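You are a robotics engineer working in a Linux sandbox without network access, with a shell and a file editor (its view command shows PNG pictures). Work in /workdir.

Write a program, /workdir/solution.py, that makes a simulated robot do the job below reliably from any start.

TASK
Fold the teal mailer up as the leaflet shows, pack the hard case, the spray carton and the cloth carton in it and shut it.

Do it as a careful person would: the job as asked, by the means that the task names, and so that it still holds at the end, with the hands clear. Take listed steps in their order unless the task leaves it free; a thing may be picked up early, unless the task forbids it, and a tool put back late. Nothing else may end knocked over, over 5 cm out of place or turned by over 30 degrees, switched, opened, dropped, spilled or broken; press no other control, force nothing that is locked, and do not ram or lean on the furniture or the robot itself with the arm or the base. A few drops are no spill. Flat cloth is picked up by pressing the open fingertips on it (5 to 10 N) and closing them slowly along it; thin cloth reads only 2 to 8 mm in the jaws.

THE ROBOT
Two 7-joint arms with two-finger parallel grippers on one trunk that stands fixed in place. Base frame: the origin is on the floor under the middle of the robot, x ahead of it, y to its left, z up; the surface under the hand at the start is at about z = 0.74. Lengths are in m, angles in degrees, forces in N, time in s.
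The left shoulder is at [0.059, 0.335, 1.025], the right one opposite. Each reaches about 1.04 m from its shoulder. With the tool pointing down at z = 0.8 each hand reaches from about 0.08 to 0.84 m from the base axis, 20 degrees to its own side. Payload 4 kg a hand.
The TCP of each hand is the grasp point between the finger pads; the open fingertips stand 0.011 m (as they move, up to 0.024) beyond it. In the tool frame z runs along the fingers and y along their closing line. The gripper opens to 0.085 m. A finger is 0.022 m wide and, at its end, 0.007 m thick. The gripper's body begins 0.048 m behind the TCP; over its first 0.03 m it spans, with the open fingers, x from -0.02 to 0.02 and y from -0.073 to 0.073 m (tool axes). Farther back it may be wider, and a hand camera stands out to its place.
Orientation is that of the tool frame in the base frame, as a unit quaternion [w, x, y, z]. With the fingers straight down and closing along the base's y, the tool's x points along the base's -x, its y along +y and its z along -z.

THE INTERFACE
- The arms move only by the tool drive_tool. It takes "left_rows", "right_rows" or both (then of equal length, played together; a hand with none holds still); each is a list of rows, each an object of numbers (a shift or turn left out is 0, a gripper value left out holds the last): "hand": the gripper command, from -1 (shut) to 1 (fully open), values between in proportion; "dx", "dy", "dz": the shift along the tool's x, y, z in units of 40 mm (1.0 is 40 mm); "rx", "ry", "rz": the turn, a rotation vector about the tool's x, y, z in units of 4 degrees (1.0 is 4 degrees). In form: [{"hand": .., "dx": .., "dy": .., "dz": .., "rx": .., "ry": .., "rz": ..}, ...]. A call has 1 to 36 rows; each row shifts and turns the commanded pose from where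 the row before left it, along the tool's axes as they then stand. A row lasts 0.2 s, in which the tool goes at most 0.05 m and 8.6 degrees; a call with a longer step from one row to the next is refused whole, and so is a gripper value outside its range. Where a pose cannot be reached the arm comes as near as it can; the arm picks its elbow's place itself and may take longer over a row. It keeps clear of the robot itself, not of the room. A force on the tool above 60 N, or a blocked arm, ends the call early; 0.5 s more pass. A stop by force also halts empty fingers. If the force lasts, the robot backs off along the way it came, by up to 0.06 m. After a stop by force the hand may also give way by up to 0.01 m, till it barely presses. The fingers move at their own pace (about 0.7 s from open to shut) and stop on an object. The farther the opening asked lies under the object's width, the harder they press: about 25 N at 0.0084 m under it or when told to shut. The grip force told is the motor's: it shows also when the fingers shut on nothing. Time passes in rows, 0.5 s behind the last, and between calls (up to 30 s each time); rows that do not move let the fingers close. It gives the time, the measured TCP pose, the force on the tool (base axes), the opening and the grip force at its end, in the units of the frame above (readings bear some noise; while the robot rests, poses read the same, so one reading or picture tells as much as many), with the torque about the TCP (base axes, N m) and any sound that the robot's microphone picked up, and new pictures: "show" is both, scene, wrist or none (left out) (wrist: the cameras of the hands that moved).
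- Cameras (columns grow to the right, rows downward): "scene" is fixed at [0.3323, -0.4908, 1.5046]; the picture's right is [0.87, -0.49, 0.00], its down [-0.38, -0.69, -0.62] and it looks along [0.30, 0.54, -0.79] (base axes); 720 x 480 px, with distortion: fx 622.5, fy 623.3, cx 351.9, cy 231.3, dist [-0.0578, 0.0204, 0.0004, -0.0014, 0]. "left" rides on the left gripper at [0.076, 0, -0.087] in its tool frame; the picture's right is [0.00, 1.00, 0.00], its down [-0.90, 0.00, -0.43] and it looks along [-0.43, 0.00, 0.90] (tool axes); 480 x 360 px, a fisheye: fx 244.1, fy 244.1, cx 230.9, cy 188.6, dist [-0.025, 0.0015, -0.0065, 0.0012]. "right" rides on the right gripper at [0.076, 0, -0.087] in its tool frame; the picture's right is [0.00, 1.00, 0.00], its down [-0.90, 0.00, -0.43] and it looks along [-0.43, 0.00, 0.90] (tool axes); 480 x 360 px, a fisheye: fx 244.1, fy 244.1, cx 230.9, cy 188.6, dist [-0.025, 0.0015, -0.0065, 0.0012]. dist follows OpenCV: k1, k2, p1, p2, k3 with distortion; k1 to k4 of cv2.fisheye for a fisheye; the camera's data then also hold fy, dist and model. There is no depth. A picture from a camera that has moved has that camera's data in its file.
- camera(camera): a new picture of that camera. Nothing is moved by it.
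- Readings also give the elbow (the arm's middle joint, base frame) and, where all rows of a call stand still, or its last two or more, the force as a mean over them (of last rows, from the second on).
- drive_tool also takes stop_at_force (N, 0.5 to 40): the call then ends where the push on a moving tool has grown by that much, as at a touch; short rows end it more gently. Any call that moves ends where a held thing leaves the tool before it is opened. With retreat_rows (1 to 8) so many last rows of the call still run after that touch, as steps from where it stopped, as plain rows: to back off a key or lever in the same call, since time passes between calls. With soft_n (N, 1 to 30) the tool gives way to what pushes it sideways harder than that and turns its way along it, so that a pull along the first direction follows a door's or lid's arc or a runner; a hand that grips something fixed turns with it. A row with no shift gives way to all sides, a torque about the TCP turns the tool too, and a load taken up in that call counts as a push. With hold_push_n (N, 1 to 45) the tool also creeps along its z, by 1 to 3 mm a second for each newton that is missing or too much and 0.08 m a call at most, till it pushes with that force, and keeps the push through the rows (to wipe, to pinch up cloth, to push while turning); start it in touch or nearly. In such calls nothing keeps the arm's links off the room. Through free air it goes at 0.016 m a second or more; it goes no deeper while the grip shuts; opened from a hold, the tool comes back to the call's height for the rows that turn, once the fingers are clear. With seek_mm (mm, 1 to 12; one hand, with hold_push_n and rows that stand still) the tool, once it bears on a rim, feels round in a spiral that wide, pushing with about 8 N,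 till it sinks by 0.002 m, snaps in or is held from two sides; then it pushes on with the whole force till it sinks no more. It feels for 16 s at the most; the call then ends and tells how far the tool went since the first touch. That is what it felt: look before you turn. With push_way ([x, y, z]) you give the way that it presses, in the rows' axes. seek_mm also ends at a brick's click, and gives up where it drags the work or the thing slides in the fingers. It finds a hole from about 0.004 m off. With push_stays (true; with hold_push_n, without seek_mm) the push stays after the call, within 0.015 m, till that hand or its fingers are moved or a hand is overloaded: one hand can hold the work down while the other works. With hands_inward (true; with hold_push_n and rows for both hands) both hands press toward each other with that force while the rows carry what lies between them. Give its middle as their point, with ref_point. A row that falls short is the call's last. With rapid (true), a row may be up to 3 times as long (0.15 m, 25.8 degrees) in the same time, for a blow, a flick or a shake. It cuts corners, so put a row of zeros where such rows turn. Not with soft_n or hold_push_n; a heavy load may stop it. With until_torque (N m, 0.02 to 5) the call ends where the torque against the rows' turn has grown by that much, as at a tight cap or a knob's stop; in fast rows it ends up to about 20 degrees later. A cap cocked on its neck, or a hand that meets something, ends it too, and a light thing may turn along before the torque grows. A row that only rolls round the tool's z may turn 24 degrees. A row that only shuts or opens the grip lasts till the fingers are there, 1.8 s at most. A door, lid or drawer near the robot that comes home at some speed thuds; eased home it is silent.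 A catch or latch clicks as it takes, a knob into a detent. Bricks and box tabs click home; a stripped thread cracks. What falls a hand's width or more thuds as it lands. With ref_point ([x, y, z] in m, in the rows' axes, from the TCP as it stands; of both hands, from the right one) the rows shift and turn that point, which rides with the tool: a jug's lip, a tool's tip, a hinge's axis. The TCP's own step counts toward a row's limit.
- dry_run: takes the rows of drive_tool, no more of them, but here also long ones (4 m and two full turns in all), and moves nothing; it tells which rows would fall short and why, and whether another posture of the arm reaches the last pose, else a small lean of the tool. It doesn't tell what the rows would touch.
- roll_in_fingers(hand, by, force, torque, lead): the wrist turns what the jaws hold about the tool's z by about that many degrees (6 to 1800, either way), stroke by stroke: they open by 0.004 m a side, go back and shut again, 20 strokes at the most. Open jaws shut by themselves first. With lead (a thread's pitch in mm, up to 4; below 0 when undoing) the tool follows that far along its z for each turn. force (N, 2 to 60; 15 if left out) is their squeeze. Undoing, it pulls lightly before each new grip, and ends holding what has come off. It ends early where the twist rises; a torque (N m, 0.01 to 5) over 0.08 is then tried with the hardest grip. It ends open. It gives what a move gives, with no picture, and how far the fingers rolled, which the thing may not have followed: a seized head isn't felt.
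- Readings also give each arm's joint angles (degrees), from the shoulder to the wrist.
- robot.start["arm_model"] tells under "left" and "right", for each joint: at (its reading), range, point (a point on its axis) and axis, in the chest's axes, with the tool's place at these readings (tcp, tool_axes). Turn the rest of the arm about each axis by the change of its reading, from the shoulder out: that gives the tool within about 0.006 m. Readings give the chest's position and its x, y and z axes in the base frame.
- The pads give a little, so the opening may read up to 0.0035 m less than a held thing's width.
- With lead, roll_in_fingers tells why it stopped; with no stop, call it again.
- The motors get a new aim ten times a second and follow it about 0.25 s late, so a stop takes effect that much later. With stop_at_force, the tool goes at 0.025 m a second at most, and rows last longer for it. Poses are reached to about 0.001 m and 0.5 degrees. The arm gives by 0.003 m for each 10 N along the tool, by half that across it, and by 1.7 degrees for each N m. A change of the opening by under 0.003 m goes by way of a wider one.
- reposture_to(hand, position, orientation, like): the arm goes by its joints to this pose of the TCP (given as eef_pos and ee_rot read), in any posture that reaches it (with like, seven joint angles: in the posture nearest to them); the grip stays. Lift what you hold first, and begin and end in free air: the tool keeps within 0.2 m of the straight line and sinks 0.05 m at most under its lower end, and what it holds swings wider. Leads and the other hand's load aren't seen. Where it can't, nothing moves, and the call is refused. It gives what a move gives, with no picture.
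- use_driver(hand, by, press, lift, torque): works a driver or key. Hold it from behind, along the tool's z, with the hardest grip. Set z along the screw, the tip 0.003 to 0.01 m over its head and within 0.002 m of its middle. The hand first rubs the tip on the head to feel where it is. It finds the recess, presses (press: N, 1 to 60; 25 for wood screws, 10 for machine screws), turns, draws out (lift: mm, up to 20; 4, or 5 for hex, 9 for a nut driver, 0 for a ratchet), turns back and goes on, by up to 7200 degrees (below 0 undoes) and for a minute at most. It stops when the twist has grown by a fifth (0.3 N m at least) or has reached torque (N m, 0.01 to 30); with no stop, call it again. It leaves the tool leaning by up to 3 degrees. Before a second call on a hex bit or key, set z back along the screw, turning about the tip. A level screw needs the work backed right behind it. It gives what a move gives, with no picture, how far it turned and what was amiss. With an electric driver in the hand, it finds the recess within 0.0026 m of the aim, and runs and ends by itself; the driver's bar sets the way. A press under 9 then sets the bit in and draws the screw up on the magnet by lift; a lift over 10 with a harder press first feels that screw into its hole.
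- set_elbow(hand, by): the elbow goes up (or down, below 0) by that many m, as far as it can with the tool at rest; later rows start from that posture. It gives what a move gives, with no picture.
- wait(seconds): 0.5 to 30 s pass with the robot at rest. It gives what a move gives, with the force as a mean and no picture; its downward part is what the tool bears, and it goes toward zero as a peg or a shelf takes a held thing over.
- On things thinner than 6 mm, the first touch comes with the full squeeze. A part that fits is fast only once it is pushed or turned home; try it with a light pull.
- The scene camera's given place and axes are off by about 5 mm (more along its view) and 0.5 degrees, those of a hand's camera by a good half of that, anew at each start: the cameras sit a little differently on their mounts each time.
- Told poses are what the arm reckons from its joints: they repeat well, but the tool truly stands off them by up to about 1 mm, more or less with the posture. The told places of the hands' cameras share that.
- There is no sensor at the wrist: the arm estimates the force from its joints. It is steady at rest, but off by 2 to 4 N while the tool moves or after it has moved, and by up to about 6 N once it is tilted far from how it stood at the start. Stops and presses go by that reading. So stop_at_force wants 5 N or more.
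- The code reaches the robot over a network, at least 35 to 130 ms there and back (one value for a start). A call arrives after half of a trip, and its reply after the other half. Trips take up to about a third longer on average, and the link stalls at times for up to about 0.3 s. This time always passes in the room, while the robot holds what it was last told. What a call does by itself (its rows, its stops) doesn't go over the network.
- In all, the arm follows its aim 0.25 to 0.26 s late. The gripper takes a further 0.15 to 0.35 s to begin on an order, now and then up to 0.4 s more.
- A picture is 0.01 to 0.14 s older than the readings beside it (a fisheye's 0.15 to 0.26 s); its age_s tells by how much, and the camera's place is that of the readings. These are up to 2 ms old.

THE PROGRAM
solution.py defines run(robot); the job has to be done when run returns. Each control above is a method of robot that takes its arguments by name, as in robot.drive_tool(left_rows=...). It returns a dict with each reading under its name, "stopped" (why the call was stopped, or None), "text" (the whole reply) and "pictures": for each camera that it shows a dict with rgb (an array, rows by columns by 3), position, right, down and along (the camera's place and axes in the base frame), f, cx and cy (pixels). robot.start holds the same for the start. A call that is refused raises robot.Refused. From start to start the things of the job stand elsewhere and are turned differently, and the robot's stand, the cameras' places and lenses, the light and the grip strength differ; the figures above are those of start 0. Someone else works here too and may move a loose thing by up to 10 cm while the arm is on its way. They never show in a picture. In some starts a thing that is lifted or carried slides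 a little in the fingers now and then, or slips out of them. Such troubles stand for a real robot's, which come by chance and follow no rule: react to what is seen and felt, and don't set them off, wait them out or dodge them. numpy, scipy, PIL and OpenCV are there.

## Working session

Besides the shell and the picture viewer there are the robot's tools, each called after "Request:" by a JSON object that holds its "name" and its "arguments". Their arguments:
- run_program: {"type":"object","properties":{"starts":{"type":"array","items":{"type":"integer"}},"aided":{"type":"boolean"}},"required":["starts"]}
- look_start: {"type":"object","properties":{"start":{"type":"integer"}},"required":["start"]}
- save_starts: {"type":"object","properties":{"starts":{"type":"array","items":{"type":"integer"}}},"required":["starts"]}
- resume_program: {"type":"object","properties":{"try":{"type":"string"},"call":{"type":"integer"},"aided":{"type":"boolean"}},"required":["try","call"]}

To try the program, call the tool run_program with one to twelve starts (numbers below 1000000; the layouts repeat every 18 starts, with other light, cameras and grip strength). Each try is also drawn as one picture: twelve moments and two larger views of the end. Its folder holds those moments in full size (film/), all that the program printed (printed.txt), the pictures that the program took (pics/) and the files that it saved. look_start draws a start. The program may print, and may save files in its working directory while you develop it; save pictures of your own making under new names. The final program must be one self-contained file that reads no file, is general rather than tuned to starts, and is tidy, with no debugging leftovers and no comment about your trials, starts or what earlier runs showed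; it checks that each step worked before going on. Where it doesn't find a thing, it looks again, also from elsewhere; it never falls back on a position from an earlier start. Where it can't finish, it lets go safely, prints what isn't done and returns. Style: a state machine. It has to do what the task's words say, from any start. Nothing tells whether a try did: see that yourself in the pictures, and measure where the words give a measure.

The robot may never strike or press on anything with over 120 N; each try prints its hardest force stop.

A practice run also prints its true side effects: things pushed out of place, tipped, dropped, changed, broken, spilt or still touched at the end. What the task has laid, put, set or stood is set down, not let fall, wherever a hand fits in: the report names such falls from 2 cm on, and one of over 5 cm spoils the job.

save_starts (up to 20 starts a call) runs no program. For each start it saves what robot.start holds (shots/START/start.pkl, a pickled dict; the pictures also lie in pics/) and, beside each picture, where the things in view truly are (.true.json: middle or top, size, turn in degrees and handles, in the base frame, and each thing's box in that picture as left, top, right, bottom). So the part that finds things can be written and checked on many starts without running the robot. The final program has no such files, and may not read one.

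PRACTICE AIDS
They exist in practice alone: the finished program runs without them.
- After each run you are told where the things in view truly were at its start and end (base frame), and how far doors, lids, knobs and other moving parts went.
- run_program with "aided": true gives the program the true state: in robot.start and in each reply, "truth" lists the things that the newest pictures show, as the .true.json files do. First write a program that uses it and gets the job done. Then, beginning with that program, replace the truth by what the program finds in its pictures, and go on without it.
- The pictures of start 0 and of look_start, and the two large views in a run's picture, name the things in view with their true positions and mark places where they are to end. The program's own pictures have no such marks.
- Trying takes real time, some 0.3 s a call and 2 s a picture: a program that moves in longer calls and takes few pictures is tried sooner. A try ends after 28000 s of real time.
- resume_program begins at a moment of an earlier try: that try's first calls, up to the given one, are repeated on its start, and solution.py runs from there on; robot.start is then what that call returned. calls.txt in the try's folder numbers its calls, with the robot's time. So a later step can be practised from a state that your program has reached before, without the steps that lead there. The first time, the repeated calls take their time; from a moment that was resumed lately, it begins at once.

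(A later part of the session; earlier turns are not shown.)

```bash
cd /workdir && cat src/p0_core.py
```

```text
"""Folds the teal mailer, packs the three things in it and shuts it.

Lengths are in mm and angles in degrees. The mailer's own frame has its origin on the table under the
middle of the floor panel: u runs to the right, v toward the lid and w up.
"""
import re
from collections import Counter, namedtuple
from functools import partial

import cv2
import numpy as np
from scipy import ndimage
from scipy.spatial.distance import cdist
from scipy.spatial.transform import Rotation

HANDS = ("left", "right")
SIDE = {"left": -1, "right": 1}
OTHER = {"left": "right", "right": "left"}
EX, EY, EZ = np.eye(3)
TABLE = 740.0
FAST, BRISK, SLOW, CREEP = 45.0, 25.0, 12.0, 5.0  # mm a row


class Setback(Exception):
    """A step did not go as it should."""


# ---------------------------------------------------------------- geometry

def unit(v):
    v = np.asarray(v, float)
    return v / np.linalg.norm(v, axis=-1, keepdims=True)


def sin(a):
    return np.sin(np.radians(a))


def cos(a):
    return np.cos(np.radians(a))


def bearing(v):
    return float(np.degrees(np.arctan2(v[1], v[0])))


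def wrap(a, period=360.0):
    return (a + period / 2) % period - period / 2


def turn(axis, angle):
    return Rotation.from_rotvec(unit(axis) * np.radians(angle)).as_matrix()


def span(a, b, step):
    """Values from a (left out) to b, at most a step apart."""
    return np.linspace(a, b, int(np.ceil(abs(b - a) / step - 1e-9)) + 1)[1:]


def attitude(camera, lean=0.0, toward=0.0):
    """Tool axes: fingers down, the camera at one bearing, then the wrist leant toward another."""
    down = turn(EZ, camera) @ np.diag([1.0, -1.0, -1.0])
    return turn([-sin(toward), cos(toward), 0], lean) @ down


def fingertip(gap):
    """How far the fingertips stand beyond the TCP at this opening."""
    return np.sqrt(57.15 ** 2 - (gap / 2 - 5.5) ** 2) - 32.9


Aim = namedtuple("Aim", "p R gap pace", defaults=(None, None, None, FAST))
PAUSE = Aim()


def spin(R, to):
    return np.degrees(Rotation.from_matrix(R.T @ to).as_rotvec())


def between(aim, end, share):
    part = Rotation.from_rotvec(share * np.radians(spin(aim.R, end.R))).as_matrix()
    return end._replace(p=aim.p + share * (end.p - aim.p), R=aim.R @ part)


def offset(aim, by, pace=FAST):
    return aim._replace(p=aim.p + by, pace=pace)


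class Frame:
    """A frame on the table; with mirror = -1 its u axis and all aims in it are mirrored."""

    def __init__(self, x, y, yaw, mirror=1):
        self.origin = np.array([x, y, TABLE])
        self.axes = turn(EZ, yaw) @ np.diag([mirror, 1.0, 1.0])
        self.mirror = mirror

    def point(self, uvw):
        return self.origin + np.asarray(uvw, float) @ self.axes.T

    def local(self, point):
        return (np.asarray(point, float) - self.origin) @ self.axes

    def aim(self, uvw, R, gap=0.0, pace=FAST, at=(0.0, 0.0)):
        """The aim that puts the point `at` (tool x, y) of the fingertips' plane on uvw."""
        tcp = np.asarray(uvw, float) - R @ [at[0], at[1], fingertip(gap)]
        return Aim(self.point(tcp), self.axes @ R @ np.diag([1.0, self.mirror, 1.0]), gap, pace)


# ---------------------------------------------------------------- arms

LIMBS = (420.7, 314.4, 309.5)
JOINT_COMFORT = np.array([140, 120, 150, 141, 160, 102, 160])
JOINT_EASE = np.array([1, 1.1, 1.45, 1, 0.87, 0.87, 1])  # how readily the arm moves each joint


def shoulder(hand):
    return np.array([60.0, -330.0 * SIDE[hand], 1025.0])


def wrist_reach(hand, aim):
    return aim.p - LIMBS[2] * aim.R[:, 2] - shoulder(hand)


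def raised(hand, aim):
    """The aim, lifted if need be to clear all that stands on the table, and drawn in to stay within reach."""
    aim = offset(aim, max(0.0, TABLE + 270 - aim.p[2]) * EZ)
    x, y, z = wrist_reach(hand, aim)
    return offset(aim, min(0.0, np.sqrt(680 ** 2 - z ** 2) - np.hypot(x, y)) * unit([x, y, 0]))


def skeleton(hand, joints):
    """Shoulder, elbow, wrist and TCP, the tool's axes and the joints' axes. Rolls count anticlockwise."""
    points, axes, link = [shoulder(hand)], [], np.eye(3)
    for i, (s, c) in enumerate(zip(sin(joints), cos(joints))):
        axes.append(link[:, 2 - i % 2])
        link = link @ ([[c, 0, s], [0, 1, 0], [-s, 0, c]] if i % 2 else [[c, -s, 0], [s, c, 0], [0, 0, 1]])
        if i % 2:
            points.append(points[-1] + LIMBS[i // 2] * link[:, 2])
    return np.array(points), link * [-1, -1, 1], np.array(axes)


def joints_for(hand, aim, swivel):
    """Joint angles that reach the aim, with the elbow swung from upright by swivel."""
    reach = wrist_reach(hand, aim)
    length, along = np.linalg.norm(reach), unit(reach)
    c = np.clip((LIMBS[0] ** 2 + length ** 2 - LIMBS[1] ** 2) / (2 * LIMBS[0] * length), -1, 0.999)
    upper = along * c + np.sqrt(1 - c * c) * turn(along, swivel) @ unit(EZ - along * along[2])
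    angles, link = [], np.eye(3)
    for limb in (upper, unit(reach - LIMBS[0] * upper), aim.R[:, 2]):
        limb = link.T @ limb
        angles += [bearing(limb), np.degrees(np.arccos(np.clip(limb[2], -1, 1)))]
        link = link @ turn(EZ, angles[-2]) @ turn(EY, angles[-1])
    if abs(angles[0]) + abs(angles[2]) > 180:
        angles[:3] = wrap(angles[0] + 180), -angles[1], wrap(angles[2] + 180)
    return np.array(angles + [bearing(-link.T @ aim.R[:, 0])])


def strains(hand, joints, points, room):
    """These are high near a joint's limit, with rolls in line, or with the elbow low, near the trunk or the wall."""
    x, y, z = points[1] * [1, -SIDE[hand], 1]
    rolls = np.abs(joints[[2, 4]]) - 90
    excess = np.r_[8 * (np.abs(joints) - JOINT_COMFORT), rolls - 10,
                   6 * (22 - np.hypot(joints[[1, 5, 1]], [*rolls / 2, joints[5]])),
                   0.1 * (1450 - z), 0.4 * (y - 350), 130 - y, 4 * (180 - np.hypot(x + 80, y)),
                   [2, 18] * (points[1, 1] + [125, 100] - room)]
    return np.maximum(excess, 0)


def awkwardness(hand, joints, aims, room, enough=np.inf):
    """The sum of the worst strains as the arm follows the aims, with these joint angles at the first."""
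    worst, stretch, aims = 0.0, 0.0, [aim for aim in aims if aim.R is not None]
    for aim in (between(a, b, share) for a, b in zip(aims, aims[1:]) for share in (0.5, 1)):
        reach = np.linalg.norm(wrist_reach(hand, aim))
        stretch = max(stretch, 20 * (255 - reach), 40 * (reach - 722))
        for _ in range(40):
            points, R, axes = skeleton(hand, joints)
            worst = np.maximum(worst, strains(hand, joints, points, room))
            if worst.sum() + stretch > enough:
                return worst.sum() + stretch
            error = np.r_[(aim.p - points[3]) / 1000, cv2.Rodrigues(aim.R @ R.T)[0].ravel()]
            size = max(np.linalg.norm(error[:3]) / 0.025, np.linalg.norm(error[3:]) / 0.1)
            if size < 0.3:
                break
            jacobian = np.c_[np.cross(axes, points[3] - points[[0, 0, 1, 1, 2, 2, 2]]) / 1000, axes].T
            eased = (jacobian * JOINT_EASE).T
            step = eased @ np.linalg.solve(jacobian @ eased + 1e-5 * np.eye(6), error / max(1, size))
            joints = joints + np.degrees(step)
    return worst.sum() + stretch


def detour(hand, joints, goal, room):
    """The elbow's strain, with the tool's swing, on the way from one posture to another."""
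    way = np.linspace(joints, goal, 9)
    points = np.array([skeleton(hand, q)[0] for q in way])
    swing = np.linalg.norm(points[:, 3] - np.linspace(points[0, 3], points[-1, 3], 9), axis=1).max()
    return max(strains(hand, q, p, room)[-4:].sum() for q, p in zip(way[2:], points[2:])) + 0.3 * max(0, swing - 100)


class Arms:
    """Turns lists of aims into rows and keeps track of the commanded poses."""

    def __init__(self, robot):
        self.robot = robot
        self.reply = robot.start
        self.heard = ""
        self.carrying = None
        self.wall = 500.0
        self.aim = {hand: self.measured(hand) for hand in HANDS}

    def measured(self, hand):
        w, *xyz = self.reply[hand + "_ee_rot"]
        return Aim(1000 * np.array(self.reply[hand + "_eef_pos"]), Rotation.from_quat([*xyz, w]).as_matrix(),
                   1000 * self.reply[hand + "_gripper_width"])

    def lag(self, hand):
        """How far the hand is held up over its aim."""
        return self.measured(hand).p[2] - self.aim[hand].p[2]

    def resync(self, hand):
        """Takes a free hand's pose for its aim, if a stop under load has left the two apart."""
        aim, pose = self.aim[hand], self.measured(hand)
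        if np.linalg.norm(pose.p - aim.p) > 3.5 or np.linalg.norm(spin(aim.R, pose.R)) > 1:
            self.aim[hand] = pose._replace(gap=aim.gap)

    def shifted(self, hand, by, gap=None, pace=FAST):
        return Aim(self.aim[hand].p + by, None, gap, pace)

    def steps(self, paths):
        """Cuts the paths, whose aims are reached together, into one set of aims for each row."""
        steps, now = [], {hand: self.aim[hand] for hand in paths}
        for i in range(max(map(len, paths.values()))):
            ends = {hand: Aim(*(old if new is None else new for old, new in zip(now[hand], path[i])))
                    if i < len(path) else now[hand] for hand, path in paths.items()}
            count = int(np.ceil(max(max(np.linalg.norm(end.p - now[hand].p) / end.pace, 1,
                                        np.linalg.norm(spin(now[hand].R, end.R)) / 8.4)
                                    for hand, end in ends.items()) - 1e-6))
            steps += [{hand: between(now[hand], end, (k + 1) / count) for hand, end in ends.items()}
                      for k in range(count)]
            now = ends
        return steps

    def rows(self, hand, aims):
        rows = []
        for last, aim in zip([self.aim[hand]] + aims, aims):
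            values = np.r_[(aim.p - last.p) @ last.R / 40, spin(last.R, aim.R) / 4]
            rows.append(dict(zip(("dx", "dy", "dz", "rx", "ry", "rz"), values.round(7).tolist())))
            if aim.gap != last.gap:
                rows[-1]["hand"] = float(np.clip(aim.gap / 42.5 - 1, -1, 1))
        return rows

    def move(self, paths, **options):
        """Drives the hands through their aims. Returns False if an asked-for touch ended the move."""
        steps = self.steps(paths)
        while steps:
            batch, before = steps[:36], dict(self.aim)
            self.reply = self.robot.drive_tool(
                **{hand + "_rows": self.rows(hand, [step[hand] for step in batch]) for hand in batch[0]}, **options)
            self.heard += self.reply["text"]
            stop = self.reply["stopped"] or "".join(re.findall(r".*out of reach.*", self.reply["text"]))
            if not stop:
                self.aim.update(batch[-1])
                steps = steps[36:]
                continue
            self.aim = {hand: self.measured(hand)._replace(**{} if hand in paths else {"gap": before[hand].gap})
                        for hand in HANDS}
            row = re.search(r"row (\d+)", stop)
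            if "left the tool" in stop and row and not self.carrying:
                # Springy card that gives way between the fingers reads like a thing that has left them.
                rest = [{**before, **step} for step in steps[int(row.group(1)) - 1:]]
                steps = self.steps({hand: [step[hand] for step in rest] for hand in HANDS})
            elif "stop_at_force" in options and "left the tool" not in stop:
                return False
            else:
                raise Setback(stop)
        return True

    def go(self, hand, *aims, **options):
        return self.move({hand: aims}, **options)

    def wait(self, seconds):
        self.reply = self.robot.wait(seconds=seconds)
        self.heard += self.reply["text"]

    def plan(self, hand, aim, *later):
        """The strain of following these aims, and the joint angles to change to first, if that lessens it."""
        signs = np.array([SIDE[hand], 1, -SIDE[hand], 1, -SIDE[hand], 1, -SIDE[hand]])
        joints = signs * self.reply[hand + "_joint angles"]
        # The approach is counted by itself too, so that a strain that comes later anyway does not hide its own.
        least, best = sum(awkwardness(hand, joints, (self.aim[hand], aim, *more), self.wall, 5000)
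                          for more in ((), later)) - 50, None
        for swivel in sorted(range(-64, 65, 8), key=abs) if least > 15 else ():
            posture = joints_for(hand, raised(hand, aim), swivel)
            cost = detour(hand, joints, posture, self.wall)
            for more in ((), later):
                cost += awkwardness(hand, posture, (aim, aim, *more), self.wall, least - cost)
            if cost < least:
                least, best = cost, (signs * posture).tolist()
        return least, best

    def change_posture(self, hand, aim, posture):
        """Goes by the joints to this posture, high over the aim."""
        high = raised(hand, aim)._replace(gap=self.aim[hand].gap)
        *xyz, w = Rotation.from_matrix(aim.R).as_quat().tolist()
        self.go(hand, raised(hand, self.aim[hand]))
        try:
            self.reply = self.robot.reposture_to(hand=hand, position=(high.p / 1000).tolist(), orientation=[w, *xyz],
                                                 like=posture)
        except self.robot.Refused:
            print("REFUSED")  #D
            self.go(hand, high)
        if self.reply["stopped"]:
            self.aim = {hand: self.measured(hand) for hand in HANDS}
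            raise Setback(self.reply["stopped"])
        self.aim[hand] = high

    def repose(self, hand, aim, *later):
        """Goes to the aim through free air, checking on the way that the arm's posture suits the later aims."""
        for share in (0.5, 1, None):
            cost, posture = self.plan(hand, aim, *later)
            if cost > 100 or posture: import sys; print("repose", hand, share, round(cost), bool(posture), sys._getframe(1).f_code.co_name)  #D
            if posture:
                self.change_posture(hand, aim, posture)
                self.go(hand, aim)
                break
            if share:
                self.go(hand, between(self.aim[hand], aim, share))
```

```bash
cd /workdir && cat src/p1_model.py src/p2_sight.py; cat dev/harness.py
```

```text
# ---------------------------------------------------------------- shapes

Panel = namedtuple("Panel", "parent hinge outward outline")


def make_panels():
    """The flat blank: each panel's parent, a point on its crease, the way it leaves it, and its outline."""
    def both(half):
        return half + [(-u, v) for u, v in reversed(half)]
    panels = {
        "floor": Panel(None, (0, 0), (0, 1), both([(103.2, -56.5), (103.2, 56.5)])),
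        "front wall": Panel("floor", (0, -56.5), (0, -1),
                            both([(4, -109), (9, -113), (11, -119.2), (100, -119.2), (100, -56.5)])),
        "back wall": Panel("floor", (0, 56.5), (0, 1), both([(100, 56.5), (100, 119.5)])),
        "lid": Panel("back wall", (0, 119.5), (0, 1), both([(92.2, 119.5), (92.2, 229.1)])),
        "tuck flap": Panel("lid", (0, 229.1), (0, 1), both([(86.3, 229.1), (86.3, 267), (79.5, 280), (66, 285.4)]))}
    for hand, s in SIDE.items():
        for name, parent, outline in (
                ("front ear", "front wall", [(100, -117), (125, -116), (151.2, -101.5), (151.2, -60), (100, -60)]),
                ("back ear", "back wall", [(100, 60), (151.2, 60), (151.2, 101.5), (125, 116), (100, 117)]),
                ("lid wing", "lid", [(92.2, 121), (106, 125.5), (120, 135.5), (135, 153), (144.7, 169),
                                     (144.7, 203), (92.2, 222)]),
                ("outer wall", "floor", [(103.2, -57.4), (166.2, -57.4), (166.2, 57.4), (103.2, 57.4)]),
                ("wall top", hand + " outer wall", [(166.2, -53.4), (173.2, -53.4), (173.2, 53.4), (166.2, 53.4)]),
                ("inner wall", hand + " wall top", [(173.2, -53.4), (233.3, -50.3), (233.3, 50.3), (173.2, 53.4)])):
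            panels[hand + " " + name] = Panel(parent, (s * outline[0][0], 0), (s, 0),
                                              [(s * u, v) for u, v in outline][::s])
    return panels


def make_chart():
    """The flat blank at a pixel for each mm, with each panel's number on it and -1 beside it."""
    chart = np.full((600, 600), -1, np.int16)
    for i, panel in enumerate(PANELS.values()):
        cv2.fillPoly(chart, [np.round(np.add(panel.outline, 300)).astype(np.int32)], i)
    return chart


def panel_at(flat):
    u, v = np.clip(np.round(flat[..., :2] + 300), 0, 599).astype(int).T
    return CHART[v, u].T


def make_rim():
    """Points round all the panels: their panel's number, their flat place and the way out of the panel."""
    rim = []
    for i, panel in enumerate(PANELS.values()):
        corners = np.c_[panel.outline, np.zeros(len(panel.outline))]
        for a, b in zip(corners, np.roll(corners, -1, 0)):
            count = int(np.linalg.norm(b - a) / 7) + 1
            rim += [(i, a + (b - a) * (k + 0.5) / count, np.cross(unit(b - a), EZ)) for k in range(count)]
    return map(np.array, zip(*rim))


PANELS = make_panels()
CHART = make_chart()
RIM_PANEL, RIM, RIM_OUT = make_rim()
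RIM_CUT = panel_at(RIM + 4 * RIM_OUT) < 0
POSE = ("x", "y", "yaw")
ROUGH, NEAR = dict(zip(POSE, (20, 20, 5))), dict(zip(POSE, (6, 6, 2)))  # how far a pose may be off


def panel_places(shape):
    """The turns and shifts that take each panel's flat (u, v, 0) into the base frame.

    A shape maps x, y and yaw to the floor's pose, and each panel's name to the angle it is folded by.
    """
    places = {None: (turn(EZ, shape["yaw"]), np.array([shape["x"], shape["y"], TABLE + 1.5]))}
    for name, panel in PANELS.items():
        R, t = places[panel.parent]
        fold = turn([panel.outward[1], -panel.outward[0], 0], shape.get(name, 0.0))
        hinge = np.array([*panel.hinge, 0.0])
        places[name] = R @ fold, t + R @ (hinge - fold @ hinge)
    return [np.array(part) for part in zip(*(places[name] for name in PANELS))]


def rim_points(places, out=0.0):
    R, t = (part[RIM_PANEL] for part in places)
    return np.einsum("nij,nj->ni", R, RIM + out * RIM_OUT) + t


def block(*ranges, count=2):
    """Points that fill a box."""
    return np.stack(np.meshgrid(*(np.linspace(*ends, count) for ends in ranges)), -1).reshape(-1, len(ranges))


def hand_parts(gap):
    """Convex parts of a hand in its tool frame: two fingers, their links, the palm, and last the wrist."""
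    tip = fingertip(gap)
    finger = block((-12, 12), (gap / 2 - 1, gap / 2 + 16), (tip - 45, tip + 1))
    links = np.r_[block((-14, 14), (gap / 2 - 1, gap / 2 + 32), (tip - 55, tip - 44)),
                  block((-19, 19), (0, 66), (-70, -58))]
    return [finger, finger * [1, -1, 1], links, links * [1, -1, 1], block((-20, 20), (-38, 38), (-80, -47)),
            block((-56, 104), (-48, 48), (-330, -78), count=4)]


# Size; whether it is gripped end to end, and how deep; where in the box its underside is let go, and is to lie.
Item = namedtuple("Item", "size lengthwise depth place rest")
ITEMS = {"hard case": Item((155, 52, 34), False, 15, (0, 3, 6), (0, 28)),
         "spray carton": Item((85, 28, 22), False, 8, (37, -21, 18), (36, -21)),
         "cloth carton": Item((66, 38, 18), True, 7, (-43, -23, 17), (-43, -22))}
CASE, SPRAY, CLOTH = ITEMS
MAILER = "mailer"


# ---------------------------------------------------------------- sight

class View:
    """A picture from a hand's camera, in colours that make the table white."""

    def __init__(self, hand, picture, poses, mount):
        self.hand, self.lens, self.mount = hand, picture, mount
        self.centre = 1000 * np.array(picture["position"])
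        self.axes = np.array([picture[key] for key in ("right", "down", "along")])
        rgb = cv2.GaussianBlur(np.asarray(picture["rgb"], np.float32), (0, 0), 0.7)
        clear = np.zeros(rgb.shape[:2], np.uint8)
        cv2.circle(clear, (int(picture["cx"]), int(picture["cy"])), int(0.97 * picture["f"]), 1, -1)
        for owner, pose in poses.items():
            for part in hand_parts(pose.gap)[:5 if owner == hand else 6]:
                points = pose.p + part @ pose.R.T
                points = points[(points - self.centre) @ self.axes[2] > 0]
                if len(points) > 2:
                    cv2.fillConvexPoly(clear, cv2.convexHull(self.pixels(points).astype(np.int32)), 0)
        self.clear = clear.astype(np.float32)
        grey = (clear > 0) & (np.ptp(rgb, axis=2) < 0.3 * rgb.max(2))
        grey &= rgb[..., 1] > 0.5 * np.percentile(rgb[grey, 1], 97)
        burnt = rgb > 246
        rosy = burnt[..., 0] & (rgb[..., 1] < 243)
        rgb /= np.median(rgb[grey], axis=0)
        # A burnt-out channel is taken to be as bright as any other; with the red alone, pink still shows in the blue.
        rgb = np.where(burnt, rgb.max(2, keepdims=True), rgb)
        r, g, b = rgb.transpose(2, 0, 1)
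        r[rosy] = np.maximum(r, 3 * b - 2 * g)[rosy]
        self.light, self.chroma = g.copy(), g - r
        teal = (np.minimum(g, b) - r) / (g + 0.08)
        self.tint = {MAILER: np.clip(5 * teal - 0.7, 0, 1)}
        self.streaks = np.clip(4 * cv2.morphologyEx(teal, cv2.MORPH_BLACKHAT, np.ones((7, 7))) - 0.2, 0, 1)
        light, share = (cv2.blur(np.float32(grey * layer), (61, 61)) + 1e-3 for layer in (g, 1))
        self.bare = np.float32((np.ptp(rgb, axis=2) < 0.13) & (g > 0.75 * light / share) & grey)
        # Closing takes the print off the things.
        r, g, b = cv2.morphologyEx(rgb, cv2.MORPH_CLOSE, np.ones((5, 5))).transpose(2, 0, 1)
        self.tint[CASE] = np.clip(6 * np.minimum(r - g, 2 * (g - b)) / (r + 0.08) - 1, 0, 1)
        self.tint[CLOTH] = np.clip(6 * (r - g - 3 * np.maximum(g - b, 0)) / (r + 0.08), 0, 1)
        white = np.minimum(r, b) * (1 - self.tint[CLOTH] ** 2)
        # The white carton stands out against its own shade; bare table between coloured or dark things is not to.
        amid_grey = cv2.erode(cv2.dilate(np.uint8(grey), np.ones((5, 5))), np.ones((9, 9)))
        self.tint[SPRAY] = np.clip(5 * (white * share / light - 0.93), np.float32(0.35) * (1 - amid_grey), 1)
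        self.tint_in_box = {**self.tint, SPRAY: np.clip(2.5 * (white - 0.25), 0, 1)}
        glare = np.clip(8 * (white * share / light - 1.08), 0, 1) * cv2.dilate(self.tint[CLOTH], np.ones((29, 29)))
        self.tint[CLOTH] = np.maximum(self.tint[CLOTH], glare)

    def pixels(self, points):
        local = (points - self.centre) @ self.axes.T - self.mount[:3]
        local = local + np.cross(local, np.radians(self.mount[3:]))
        aside = np.linalg.norm(local[..., :2], axis=-1, keepdims=True) + 1e-9
        angle = np.minimum(np.arctan2(aside, local[..., 2:]), 1.6)
        angle = angle * np.polyval([*self.lens["dist"][::-1], 1], angle ** 2)
        return local[..., :2] / aside * angle * [self.lens["f"], self.lens["fy"]] + [self.lens["cx"], self.lens["cy"]]

    def sample(self, layer, pixels):
        """The layer's values at a grid of pixels; NaN where the view is not clear."""
        pixels = pixels.astype(np.float32)
        clear = cv2.remap(self.clear, pixels, None, cv2.INTER_LINEAR)
        return np.where(clear > 0.99, cv2.remap(layer, pixels, None, cv2.INTER_LINEAR), np.nan)

    def rim(self, places, out=0.0, face=1.5):
        """The panels' rim points, on the faces that are turned to this camera."""
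        points, normals = rim_points(places, out), places[0][RIM_PANEL, :, 2]
        return points + face * normals * np.sign(((self.centre - points) * normals).sum(1))[:, None]

    def silhouette(self, places):
        pixels, mask = np.round(8 * self.pixels(self.rim(places))).astype(np.int32), np.zeros_like(self.clear)
        for i in range(len(PANELS)):
            cv2.fillPoly(mask, [pixels[RIM_PANEL == i]], 1, shift=3)
        return mask

    def sightlines(self, places):
        """Which rim points no panel hides, and at which of them the card's brown cut edge shows."""
        points, (R, t) = self.rim(places), places
        ray = self.centre - points
        start, way = (points - t[:, None]) @ R, ray @ R
        share = -start[..., 2] / (way[..., 2] + 1e-9)
        hit = panel_at(start + share[..., None] * way) == np.arange(len(R))[:, None]
        shown = ~(hit & (share > 0.015) & (share < 1)).any(0)
        facing = (np.einsum("nij,nj->ni", R[RIM_PANEL], RIM_OUT) * ray).sum(1) / (ray ** 2).sum(1)
        return shown, shown & RIM_CUT & (facing * self.lens["f"] > 0.6)

    def likeness(self, places):
        """How well the panels cover the teal seen, and their cut edges the streaks in it."""
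        cut = self.pixels(self.rim(places, face=0.0))[None]
        return ((self.silhouette(places) * self.clear * (self.tint[MAILER] - 0.4)).sum()
                + 8 * np.nansum(self.sample(self.streaks, cut) * self.sightlines(places)[1]))

    def outline(self, places):
        """The rim points at which the teal should be seen to end: their numbers, pixels and outward normals."""
        points, (shown, brown) = self.rim(places), self.sightlines(places)
        pixels = self.pixels(points)
        along = self.pixels(points + np.einsum("nij,nj->ni", places[0][RIM_PANEL], np.cross(EZ, RIM_OUT))) - pixels
        normal = unit(along[:, ::-1] * [1, -1] + 1e-9)
        normal *= np.sign(((self.pixels(self.rim(places, 1.0)) - pixels) * normal).sum(1))[:, None]
        mask = cv2.morphologyEx(self.silhouette(places), cv2.MORPH_CLOSE, np.ones((5, 5)))
        ladder = self.sample(mask, pixels[:, None] + np.array([-3, 3, 6])[:, None] * normal[:, None])
        outermost = (ladder[:, 0] > 0.9) & (ladder[:, 1:].sum(1) < 0.1)
        # Against other panels, a rim shows only by its cut edge; one just inside another would be mistaken for it.
        crowded = (cdist(pixels - 1.5 * normal, pixels[brown]) < 4) & (cdist(points, points[brown]) > 12)
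        index = np.flatnonzero(shown & ~crowded.any(1) & (outermost | brown & (ladder.sum(1) > 2.9)))
        return index, pixels[index], normal[index]

    def edges(self, places, reach):
        """Seeks where the teal ends near each point of the outline. Returns their numbers, normals and found pixels."""
        index, pixels, normal = self.outline(places)
        if not len(index):
            return index, normal, pixels
        steps = np.arange(-reach - 1, reach + 1.1, 0.5)
        grid = pixels[:, None] + steps[:, None] * normal[:, None]
        chroma, teal = self.sample(self.chroma, grid), self.sample(self.tint[MAILER], grid - 1.5 * normal[:, None])
        fall = np.nan_to_num(chroma[:, :-4] - chroma[:, 4:])
        before, peak, after = fall[:, :-2], fall[:, 1:-1], fall[:, 2:]
        shifts = steps[3:-3] + 0.25 * (before - after) / np.minimum(before + after - 2 * peak, -1e-6)
        ends = ((peak >= np.maximum(before, after)) & (teal[:, 1:-5] > 0.4)
                & (peak > 0.015 + 0.2 * chroma[:, 1:-5])
                & (self.sample(self.tint[MAILER], grid + 1.5 * normal[:, None])[:, 3:-3] < 0.7))
        shifts = np.where(ends, shifts, 1000)
        found = pixels + np.take_along_axis(shifts, np.abs(shifts).argmin(1)[:, None], 1) * normal
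        clear = np.isfinite(chroma[:, np.abs(steps) < 4]).all(1)
        return index[clear], normal[clear], found[clear]


def plan_view(views, layer, xs, ys, height):
    """The views' mean of a layer on a level grid at this height over the table, and where any of them sees it."""
    grid = np.stack(np.meshgrid(xs, ys, [TABLE + height], indexing="ij"), -1)[:, :, 0]
    values = np.array([view.sample(layer(view), view.pixels(grid)) for view in views])
    weights = np.isfinite(values) * [unit(view.centre - grid)[..., 2] ** 6 for view in views]
    total = weights.sum(0)
    return ((np.nan_to_num(values) * weights).sum(0) / (total + 1e-12)).astype(np.float32), total > 0


def find_edge(views, xs, ys, axis):
    """Where along that axis of the grid a straight edge of the table runs across it."""
    light, seen = plan_view(views, lambda view: view.light, xs, ys, 0)
    slope = ndimage.gaussian_filter1d(np.where(seen, light, np.nan), 2, axis, order=1)
    strength = np.abs(np.ma.median(np.ma.masked_invalid(slope), 1 - axis)) * (np.isfinite(slope).sum(1 - axis) > 25)
    return float((xs, ys)[axis][strength.argmax()])


def find_blank(views):
    """The flat blank's rough pose."""
    xs, ys = np.arange(-100, 1150, 6), np.arange(-650, 800, 6)
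    teal, seen = plan_view(views, lambda view: view.tint[MAILER], xs, ys, 3)
    grid = np.stack(np.meshgrid(*[np.arange(-300, 301, 6)] * 2, [0], indexing="ij"), -1)[:, :, 0]
    found = []
    for yaw in range(-180, 180, 4):
        stencil = (panel_at(grid @ turn(EZ, yaw)) >= 0).astype(np.float32)
        _, score, _, (j, i) = cv2.minMaxLoc(cv2.matchTemplate((2 * teal - 1) * seen, stencil, cv2.TM_CCORR))
        found.append((score / stencil.sum(), xs[i + 50], ys[j + 50], yaw))
    score, *pose = max(found)
    if score < 0.4:
        raise Setback("the mailer is not in sight")
    return dict(zip(POSE, map(float, pose)))


def search(views, shape, ranges):
    """Tries each of these entries of the shape over its range in turn, for the best likeness."""
    def misfit(trial):
        places = panel_places(trial)
        return -sum(view.likeness(places) for view in views)
    for key, values in ranges:
        guess = shape.get(key, 0.0)
        shape = min(({**shape, key: float(value)} for value in (guess, *values)),
                    key=lambda trial: misfit(trial) + 0.3 * abs(trial[key] - guess))
    return shape


def fit(views, shape, doubts, reaches=(20, 12, 7, 4, 3), mounts=()):
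    """Refines the shape's entries named in doubts (and these camera mounts) on the edges seen.

    Returns the shape and the share of its edges that are seen where it has them.
    """
    keys, guess, mounted = list(doubts), dict(shape), np.array(mounts)
    doubt = np.array([*doubts.values(), *[3, 3, 3, 0.4, 0.4, 0.4] * len(mounts)], float)

    def places_at(change):
        shape.update({key: guess.get(key, 0.0) + by for key, by in zip(keys, change)})
        for i, mount in enumerate(mounts):
            mount[:] = mounted[i] + change[len(keys) + 6 * i:][:6]
        return panel_places(shape)

    def misses(change):
        places = places_at(change)
        return np.concatenate([((view.pixels(view.rim(places)[index]) - found) * normal).sum(1)
                               for view, (index, normal, found) in zip(views, edges)])
    shape, change = dict(shape), np.zeros(len(doubt))
    for reach in reaches:
        edges = [view.edges(places_at(change), reach) for view in views]
        first = misses(change)
        slopes = np.array([misses(change + nudge) - first for nudge in 0.01 * np.eye(len(doubt))]).T / 0.01
        step = np.zeros(len(doubt))
        for width in reach / np.array([2, 3, 4, 5, 5]):
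            weighted = slopes.T * 0.25 / (1 + ((first + slopes @ step) / width) ** 2) ** 2
            step = -np.linalg.solve(weighted @ slopes + np.diag(doubt ** -2), weighted @ first + change / doubt ** 2)
        change += step
    last = np.abs(misses(change))
    return shape, (last < 1.2).sum() / (len(last) + 10)


def find_shape(views, shape, sought, lost):
    """The mailer's shape near this one, and how well it fits. The sought folds may be anywhere in their ranges."""
    ranges = {"back wall": shape["back wall"] + np.array([-12, 13]), **sought}
    ranges = [(name, np.arange(*ends, 3 if name == "back wall" else 5)) for name, ends in ranges.items()]
    doubts = {**NEAR, "back wall": 6, "front wall": 5, "lid": 3, "tuck flap": 2, **dict.fromkeys(sought, 8)}
    found = fit(views, search(views, shape, 2 * ranges), doubts)
    if found[1] < 0.65 or lost:
        anywhere = [(key, shape[key] + np.linspace(-far, far, 25)) for key, far in zip(POSE, (120, 120, 36))]
        found = max(found, fit(views, search(views, shape, 3 * (anywhere + ranges)), doubts), key=lambda it: it[1])
    return found


def match_item(views, name, in_box, xs, ys, yaws):
    """The best place on this grid for the thing's top face: how clearly it stands out, x, y and yaw."""
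    size, pitch = ITEMS[name].size, xs[1] - xs[0]
    half = int((np.hypot(*size[:2]) / 2 + 10) / pitch)
    wide = [axis[0] + pitch * np.arange(-half, len(axis) + half) for axis in (xs, ys)]
    tint, seen = plan_view(views, lambda view: (view.tint_in_box if in_box else view.tint)[name], *wide,
                           3 * in_box + size[2] * (0.7 if name == CASE else 1))
    tint = tint[tuple(ndimage.distance_transform_edt(~seen, return_distances=False, return_indices=True))]
    grid = pitch * np.stack(np.meshgrid(*[np.arange(-half, half + 1)] * 2, [0], indexing="ij"), -1)[:, :, 0]
    found = []
    for yaw in yaws:
        flat = (grid @ turn(EZ, yaw))[..., :2]

        def mean(middle, extent):
            stencil = np.clip((np.divide(extent, 2) - np.abs(flat - middle)) / pitch + 0.5, 0, 1).prod(-1)
            return cv2.matchTemplate(tint, (stencil / stencil.sum()).astype(np.float32), cv2.TM_CCORR)
        sides = [mean((s * (size[0] / 2 + 4), 0), (8, size[1])) for s in (-1, 1)]
        sides += [mean((0, s * (size[1] / 2 + 4)), (size[0], 8)) for s in (-1, 1)]
        _, score, _, (j, i) = cv2.minMaxLoc((np.clip(mean(0, size[:2]) - np.array(sides), 0, None).prod(0)) ** 0.25)
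        found.append((score, float(xs[i]), float(ys[j]), float(yaw)))
    return max(found)


def find_item(views, name, x_range, y_range, in_box=False):
    """The thing's x, y and yaw, if it is seen within these ranges."""
    score, x, y, yaw = match_item(views, name, in_box, np.arange(*x_range, 3), np.arange(*y_range, 3), range(0, 180, 8))
    find_item.score = score  #D
    if score < (0.45 if name == SPRAY else 0.28):
        return None
    near = np.arange(-7.0, 8.0)
    return np.array(match_item(views, name, in_box, x + near, y + near, yaw + near)[1:])


import pickle, zlib
SHORT = lambda n: ''.join(w[0] for w in n.split()).upper()
class Dev(Job):
    truth = {}; last = {}; fresh = {}; n = 0; ns = 0
    def take(s, r):
        T = {t['name'].replace('teal mailer ', ''): t for t in r.get('truth') or []}
        s.truth.update(T); s.fresh.update(T)
    def tshape(s, T):
        o = {n: t['now'] for n, t in T.items() if 'now' in t and n in PANELS}; m = T.get('teal mailer')
        if m: o.update(x=1000 * m['centre'][0], y=1000 * m['centre'][1], yaw=s.shape.get('yaw', -90) + wrap(m['yaw'] - s.shape.get('yaw', -90), 180), tilt=m['tilt'])
        return o
    def news(s, t):
        o = ['%s%.0f' % (SHORT(n) if n in PANELS else n, v) for n, v in t.items() if abs(s.last.get(n, 0) - v) >= 1.5 and not s.last.update({n: v})]
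        snd = [l[:40] for l in s.arms.heard.split('\n') if 'heard' in l]; o += snd[s.ns:]; s.ns = len(snd)
        return ' '.join(o)
    def snap(s, aims):
        v = Job.snap(s, aims); s.fresh = {}; s.take(s.arms.reply); s.raw = s.arms.reply; return v
    def dump(s, **k):
        s.n += 1; open('look%02d.pkz' % s.n, 'wb').write(zlib.compress(pickle.dumps(dict(reply=dict(s.raw), prior=s.shape, mounts=s.mounts, truth=s.truth, fresh=list(s.fresh), room=(s.edge, s.middle), holder=s.holder, **k))))
    def compare(s, shape, q, sought, lost):
        t = s.tshape(s.fresh); s.dump(sought=sought, lost=lost)
        if not t:
            print('look%d t%.0f q%.2f' % (s.n, s.arms.reply['t'], q), s.news(shape)); return shape, q
        e = {n: shape[n] - v for n, v in t.items() if n in shape}
        print('look%d t%.0f q%.2f' % (s.n, s.arms.reply['t'], q), s.news(t), '| err', ' '.join('%s%+.*f' % (SHORT(n) if n in PANELS else n, n in POSE, v) for n, v in e.items() if abs(v) > (3.5 if n in PANELS and n != 'back wall' else 1.2)))
        bad = {n: t[n] for n, v in e.items() if abs(v) > (10 if n in PANELS else 4)} if HELP else {}
        return {**shape, **bad}, 1.0 if HELP else q
    def tell(s, name, *more):
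        t = s.fresh.get(name); p = s.items[name]; s.dump(item=name, close=not more)
        print(' ', name, 's%.2f' % find_item.score, *[m if m is None else m.round(1) for m in more or [p]], *(['err', np.round([*(p[:2] - 1000 * np.array(t['centre'][:2])), wrap(p[2] - t['yaw'], 180)], 1), 'tilt%d' % t['tilt'] * (t['tilt'] > 2)] if t else []))
    def note(s, tag, *cams):
        a = s.arms; A = turn(EZ, -90); o = ''; s.fresh = {}
        for h in HANDS:
            e = (a.measured(h).p - a.aim[h].p) @ A
            if h == s.holder and np.linalg.norm(e[:2]) < 3 and 3 < e[2] < 9: continue
            if np.linalg.norm(e) > 2.5 or abs(a.measured(h).gap - a.aim[h].gap) > 1: o += ' %s e%s g%.1f' % (h[0].upper(), e.round(0).astype(int).tolist(), a.measured(h).gap)
        for c in cams[:2 if 'truth' in a.robot.start else 0]: s.take(a.robot.camera(camera=c))
        o = (o + ' ' + s.news(s.tshape(s.fresh))).replace(', ', ',')
        if o.strip(): print('  ' + tag + o)
    def fine(s):
        a = s.arms; go = a.go
        def slow(h, *aims, **k):
            if h != 'right': return go(h, *aims, **k)
            for aim in aims:
                if aim is PAUSE: continue
                go(h, aim, **k); m = a.measured(h)
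                if a.aim[h].gap > 84 and a.aim[h].p[0] > s.pose[0] + 5: continue
                s.take(a.robot.camera(camera='scene')); t = s.tshape(s.truth); L, F, B = t['lid'] + t['back wall'] - 90, t['tuck flap'], t['back wall']
                print('L%.0f F%.0f FW%.0f edge%.1f,%.0f g%.0f>%.0f e%s x%.1f' % (L, F, t.get('front wall', 0), 56.5 + 63 * cos(B) - 109.6 * sin(L) - 56.3 * sin(L + F), 64.5 + 109.6 * cos(L) + 56.3 * cos(L + F), a.aim[h].gap, m.gap, ','.join('%.0f' % e for e in (m.p - a.aim[h].p)[::2]), t.get('x', 0) - s.pose[0]))
        a.go = slow
class Logged:
    def __init__(s, robot): s._r = robot; s._f = open('calls.pkl', 'wb')
    def __getattr__(s, n):
        f = getattr(s._r, n)
        if n not in ('drive_tool', 'reposture_to', 'wait'): return f
        def g(**k):
            r = f(**k); pickle.dump((n, k, {a: b for a, b in r.items() if a not in ('pictures', 'truth')}), s._f); s._f.flush(); return r
        return g
def dev(robot, states):
    global print
    if 'job' not in vars(robot):
        import builtins
        log = open('log.txt', 'w'); robot = Logged(robot)
        def print(*a):
            builtins.print(*a, file=log, flush=True)
            if LOUD or str(a[0]).startswith(('Trouble', 'Not', 'The mailer')): builtins.print(' '.join(map(str, a))[:150])
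    j = vars(robot).get('job', Dev)(robot)
    if RESUME:
        j.edge, j.middle, j.holder, j.mounts, j.shape, j.items = RESUME; j.mounts = {h: np.array(m) for h, m in j.mounts.items()}; j.arms.wall = j.middle + 459
        j.room = np.minimum(np.linalg.norm(GRID[..., :2] - (j.edge + 278, j.middle - 385), axis=-1) - 50, np.linalg.norm(GRID[..., :2] - (j.edge + 223, j.middle - 530), axis=-1) - 80)
        if j.holder: a = j.arms; a.aim[j.holder] = a.aim[j.holder]._replace(p=a.aim[j.holder].p - 5 * EZ, gap=0.0)
    for code in EXTRA: exec(code, {**globals(), 'j': j, 'a': j.arms})
    return j, states[FIRST:LAST]
```

```bash
cd /workdir && for s in 54 59 61 63; do echo "=== $s"; grep -B6 -A6 Trouble runs/073_start$s/log.txt | cut -c1-140; done; cat runs/073_start54/printed.txt | head -30; ls runs/073_start54
```

```text
=== 54
  tuck pinched R e[0,1,-1] g2.7 
  tuck bent R e[0,3,5] g2.7 
look20 t748 q0.63 FW90 BW85 L-28 TF63
== t748 packing the hard case
  clearance 216
  hard case s0.88 [525.5 390.   90. ]
Trouble while packing the hard case: the fingers met something on their way to the hard case
look22 t774 q0.68 
== t774 packing the hard case
  clearance 221
repose left None 32 True pick
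  hard case s0.83 [472.5 409.   92. ]
unmoved q0.63 [ 0.2  0.2 -0.2]
=== 59
== t12 laying the blank straight
  clearance inf
repose right 1 21 True pick
  cloth carton s0.79 [ 549.5 -230.   138. ]
  clearance inf
  spray carton s0.74 [ 446.5 -166.   139. ]
Trouble while laying the blank straight: the spray carton is not in the fingers
== t50 laying the blank straight
  clearance inf
  spray carton s0.74 [ 472.5 -261.   141. ]
unmoved q0.90 [-0.9  0.1  0.1]
look4 t106 q0.98 x481 y42 yaw-91
== t106 creasing the back wall
=== 61
  tuck bent R e[0,2,5] g2.9 
look19 t713 q0.69 FW90 BW86 L-29 TF63
== t713 packing the hard case
  clearance 234
repose left 0.5 23 True pick
  hard case s0.87 [427.5 403.  154. ]
Trouble while packing the hard case: the hard case is not in the fingers
look21 t741 q0.70 L-26 TF60
== t741 packing the hard case
  clearance 144
  hard case s0.92 [417.5 312.  152. ]
unmoved q0.67 [ 0.6  1.  -0.6]
look23 t782 q0.69 
=== 63
== t26 laying the blank straight
  clearance inf
repose right 1 16 True pick
  cloth carton s0.83 [ 493.5 -236.    21. ]
  clearance inf
  spray carton s0.81 [ 482.5 -116.    98. ]
Trouble while laying the blank straight: the spray carton is not in the fingers
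== t62 laying the blank straight
  clearance inf
  spray carton s0.83 [ 564.5 -149.    98. ]
repose right 0.5 30 True slide
unmoved q0.83 [ 1.1 -1.8  0. ]
look4 t130 q0.95 x424 y136 yaw-89
--
  tuck bent R e[0,3,5] g2.7 
look20 t750 q0.60 BW85 L-27 TF61 x457 y1
== t750 packing the hard case
  clearance 336
  hard case s0.85 [516.5 515.   21. ]
unmoved q0.62 [ 0.5  0.  -0.4]
Trouble while packing the hard case: stopped in row 9 (left hand): the held thing left the tool; the commanded pose is now the measured one
look22 t782 q0.61 FW90
== t782 packing the hard case
  clearance 336
repose left 0.5 49 True pick
  hard case s0.83 [518.5 516.   19. ]
unmoved q0.69 [ 0.6  0.6 -0.4]
Trouble while packing the hard case: the fingers met something on their way to the hard case
The mailer is folded, packed and shut.
calls.pkl
calls.txt
film
film.png
log.txt
look01.pkz
look02.pkz
look03.pkz
look04.pkz
look05.pkz
look06.pkz
look07.pkz
look08.pkz
look09.pkz
look10.pkz
look11.pkz
look12.pkz
look13.pkz
look14.pkz
look15.pkz
look16.pkz
look17.pkz
look18.pkz
look19.pkz
look20.pkz
look21.pkz
look22.pkz
look23.pkz
look24.pkz
look25.pkz
look26.pkz
look27.pkz
look28.pkz
look29.pkz
look30.pkz
look31.pkz
look32.pkz
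look33.pkz
look34.pkz
look35.pkz
pics
printed.txt
solution.py
```

```bash
cd /workdir && OMP_NUM_THREADS=1 python3 dev/marg.py runs/073_* 2>&1 | cut -c1-200 | head -50; cat runs/073_start63/log.txt | cut -c1-140 | tail -70
```

```text
073_start54 wall-elbow 114 F36 pecks 2 {'packing the hard case': 2}
073_start56 wall-elbow 79 F32 pecks 2 
073_start57 wall-elbow 144 F30 pecks 2 
073_start59 wall-elbow 125 F29 pecks 2 
073_start60 wall-elbow 120 F31 pecks 2 
073_start61 wall-elbow 114 F34 pecks 2 {'packing the hard case': 2}
073_start63 wall-elbow 144 F32 pecks 2 {'packing the hard case': 2}
073_start65 wall-elbow 108 F32 pecks 2 
hard s 0.83..0.92; cloth s 0.74..0.83; spray s 0.73..0.83; unm q 0.52..0.92; unm d 0.2..1.8; creasing BW 40..41; standing BW 99..100; q folding the left ears  0.61..0.92; left ears LFE 0..95; left ear
repose right 1 22 True raise_side
look12 t470 q0.92 ROW36
repose right 1 214 True latch
  pecked R e[-1,0,13] g10.3 heard: click,click
look13 t521 q0.88 BW90 ROW91 RWT90 RIW90
== t521 locking the left side
repose right 0.5 16 True grip_front
look14 t547 q0.87 x505 y37
look15 t568 q0.85 LOW36
repose left 1 25 True square_back
repose left 0.5 241 True latch
  down L e[-2,0,4] g32.7 
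  squeezed L e[2,0,4] g18.6 
  pecked L e[-2,0,12] g9.5 heard: click,click
look16 t628 q0.82 LOW92 LWT90 LIW90
== t628 folding the lid's left wing
repose left 0.5 32 True fold_flap
look17 t656 q0.70 LLW95
== t656 folding the lid's right wing
look18 t675 q0.88 x457 y-1
repose right 0.5 37 True fold_flap
look19 t708 q0.81 RLW91 x459 yaw-89
== t708 folding the tuck flap
repose right 0.5 16 True crease_lid
  tuck pinched R e[0,0,0] g3.0 
  tuck bent R e[0,3,5] g2.7 
look20 t750 q0.60 BW85 L-27 TF61 x457 y1
== t750 packing the hard case
  clearance 336
  hard case s0.85 [516.5 515.   21. ]
unmoved q0.62 [ 0.5  0.  -0.4]
Trouble while packing the hard case: stopped in row 9 (left hand): the held thing left the tool; the commanded pose is now the measured one
look22 t782 q0.61 FW90
== t782 packing the hard case
  clearance 336
repose left 0.5 49 True pick
  hard case s0.83 [518.5 516.   19. ]
unmoved q0.69 [ 0.6  0.6 -0.4]
look24 t828 q0.64 
== t828 making room for the cartons
  hard case s0.82 [0.  3.  0.9]
  pushed R e[-1,1,9] g0.0 
look26 t853 q0.61 TF63
== t853 making room for the cartons
  hard case s0.82 [-0. 27.  0.]
== t853 packing the spray carton
  clearance 49
  spray carton s0.80 [ 673.5 -140.    90. ]
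unmoved q0.70 [-0.2 -1.7  0.7]
look29 t885 q0.68 
== t885 settling the spray carton
  spray carton s0.75 [ 36. -21.   1.]
== t885 packing the cloth carton
  clearance 54
  cloth carton s0.76 [ 494.5 -267.     1. ]
unmoved q0.67 [-0.  -1.5  0. ]
look32 t917 q0.66 
== t917 settling the cloth carton
  cloth carton s0.70 [-40.1 -26.9  -2.1]
== t917 settling the hard case
  hard case s0.80 [ 0.1 27.  -0.1]
== t917 shutting the lid
  lid L e[2,0,9] g0.0 R e[2,2,-1] g42.9 
  lid L e[1,0,9] g0.0 
  lid L e[1,0,9] g0.0 R e[1,1,1] g44.1 
  lid L e[1,0,9] g0.0 
  lid L e[1,0,9] g0.0 R e[0,0,2] g71.1 
  front pushed L e[-1,-4,0] g0.0 R e[-1,4,6] g73.0 
look35 t972 q0.68 BW91 L81 TF89 x456 yaw-94
The mailer is folded, packed and shut.
```

```bash
cd /workdir && OMP_NUM_THREADS=1 python3 dev/marg.py runs/073_* runs/070_* 2>&1 | tail -1 | fold -w 200; grep -h "LW" runs/073_*/log.txt | sed 's/.*\([LR]LW[0-9]*\).*/\1/' | tr '\n' ' '; echo; for d in runs/073_*; do tail -2 $d/log.txt | head -1; done; cat dev/all.sh
```

```text
hard s 0.83..0.92; cloth s 0.71..0.86; spray s 0.7..0.83; unm q 0.52..0.93; unm d 0.1..2.4; creasing BW 40..41; standing BW 99..101; q folding the left ears  0.61..0.93; left ears LFE 0..95; left ears
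 LBE -44..94; right ears RFE 0..95; right ears RBE -44..95; left wing LLW 93..97; right wing RLW 0..95; q folding the tuck flap 0.57..0.71; tuck L -30..-26; tuck TF 55..66; clear 20..336; q packing th
e hard case 0.58..0.71; hard s box 0.76..0.86; q making room for the ca 0.61..0.74; q packing the spray cart 0.5..0.69; spray s box 0.7..0.79; spray u 33.9..38.9; spray v -22.8..-19.2; spray t -2.1..1
; q packing the cloth cart 0.52..0.75; cloth s box 0.66..0.75; cloth u -43.8..-39.1; cloth v -26.9..-20.3; cloth t -3.6..1; hard u -2..3.1; hard v 24..27; hard t -0.3..1.7; q shutting the lid 0.64..0.
76; shutting L 5..90
look16 t638 q0.83 LOW92 LWT90 LIW90 LLW95 RLW95 look15 t563 q0.82 LOW93 LWT90 LIW90 x508 LLW95 RLW90 look15 t545 q0.84 LOW92 LWT90 LIW90 LLW96 RLW92 look16 t598 q0.83 LOW92 LWT90 LIW90 x509 LLW93 RLW93 look14 t536 q0.86 LOW90 LWT90 LIW90 x508 LLW97 RLW94 look15 t586 q0.83 LOW91 LWT90 LIW90 LLW96 RLW95 look16 t628 q0.82 LOW92 LWT90 LIW90 LLW95 RLW91 look14 t560 q0.85 LOW92 LWT90 LIW90 x510 LLW95 RLW95 
look35 t964 q0.67 FW88 BW91 L81 TF87 y-17 yaw-93
look32 t869 q0.65 L81 TF87
look32 t846 q0.72 BW91 L81 TF88 x457 y-4 yaw-93
look33 t895 q0.71 BW90 L82 TF87 y-18
look31 t843 q0.72 BW91 L81 TF87 x480 yaw-92
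look35 t939 q0.70 BW90 L81 TF87
look35 t972 q0.68 BW91 L81 TF89 x456 yaw-94
look31 t883 q0.68 BW90 L81 TF87 x461
export OMP_NUM_THREADS=1 OPENBLAS_NUM_THREADS=1
python3 dev/dry.py 0 1 2 3 4 5 6 7 8 $* > /tmp/a & python3 dev/dry.py 9 10 11 12 13 14 15 16 17 $* > /tmp/b; wait; cat /tmp/a /tmp/b | sed "s/set_back:leaf 11;//; s/change_posture:hh 1;//; s/ carton//g"
```

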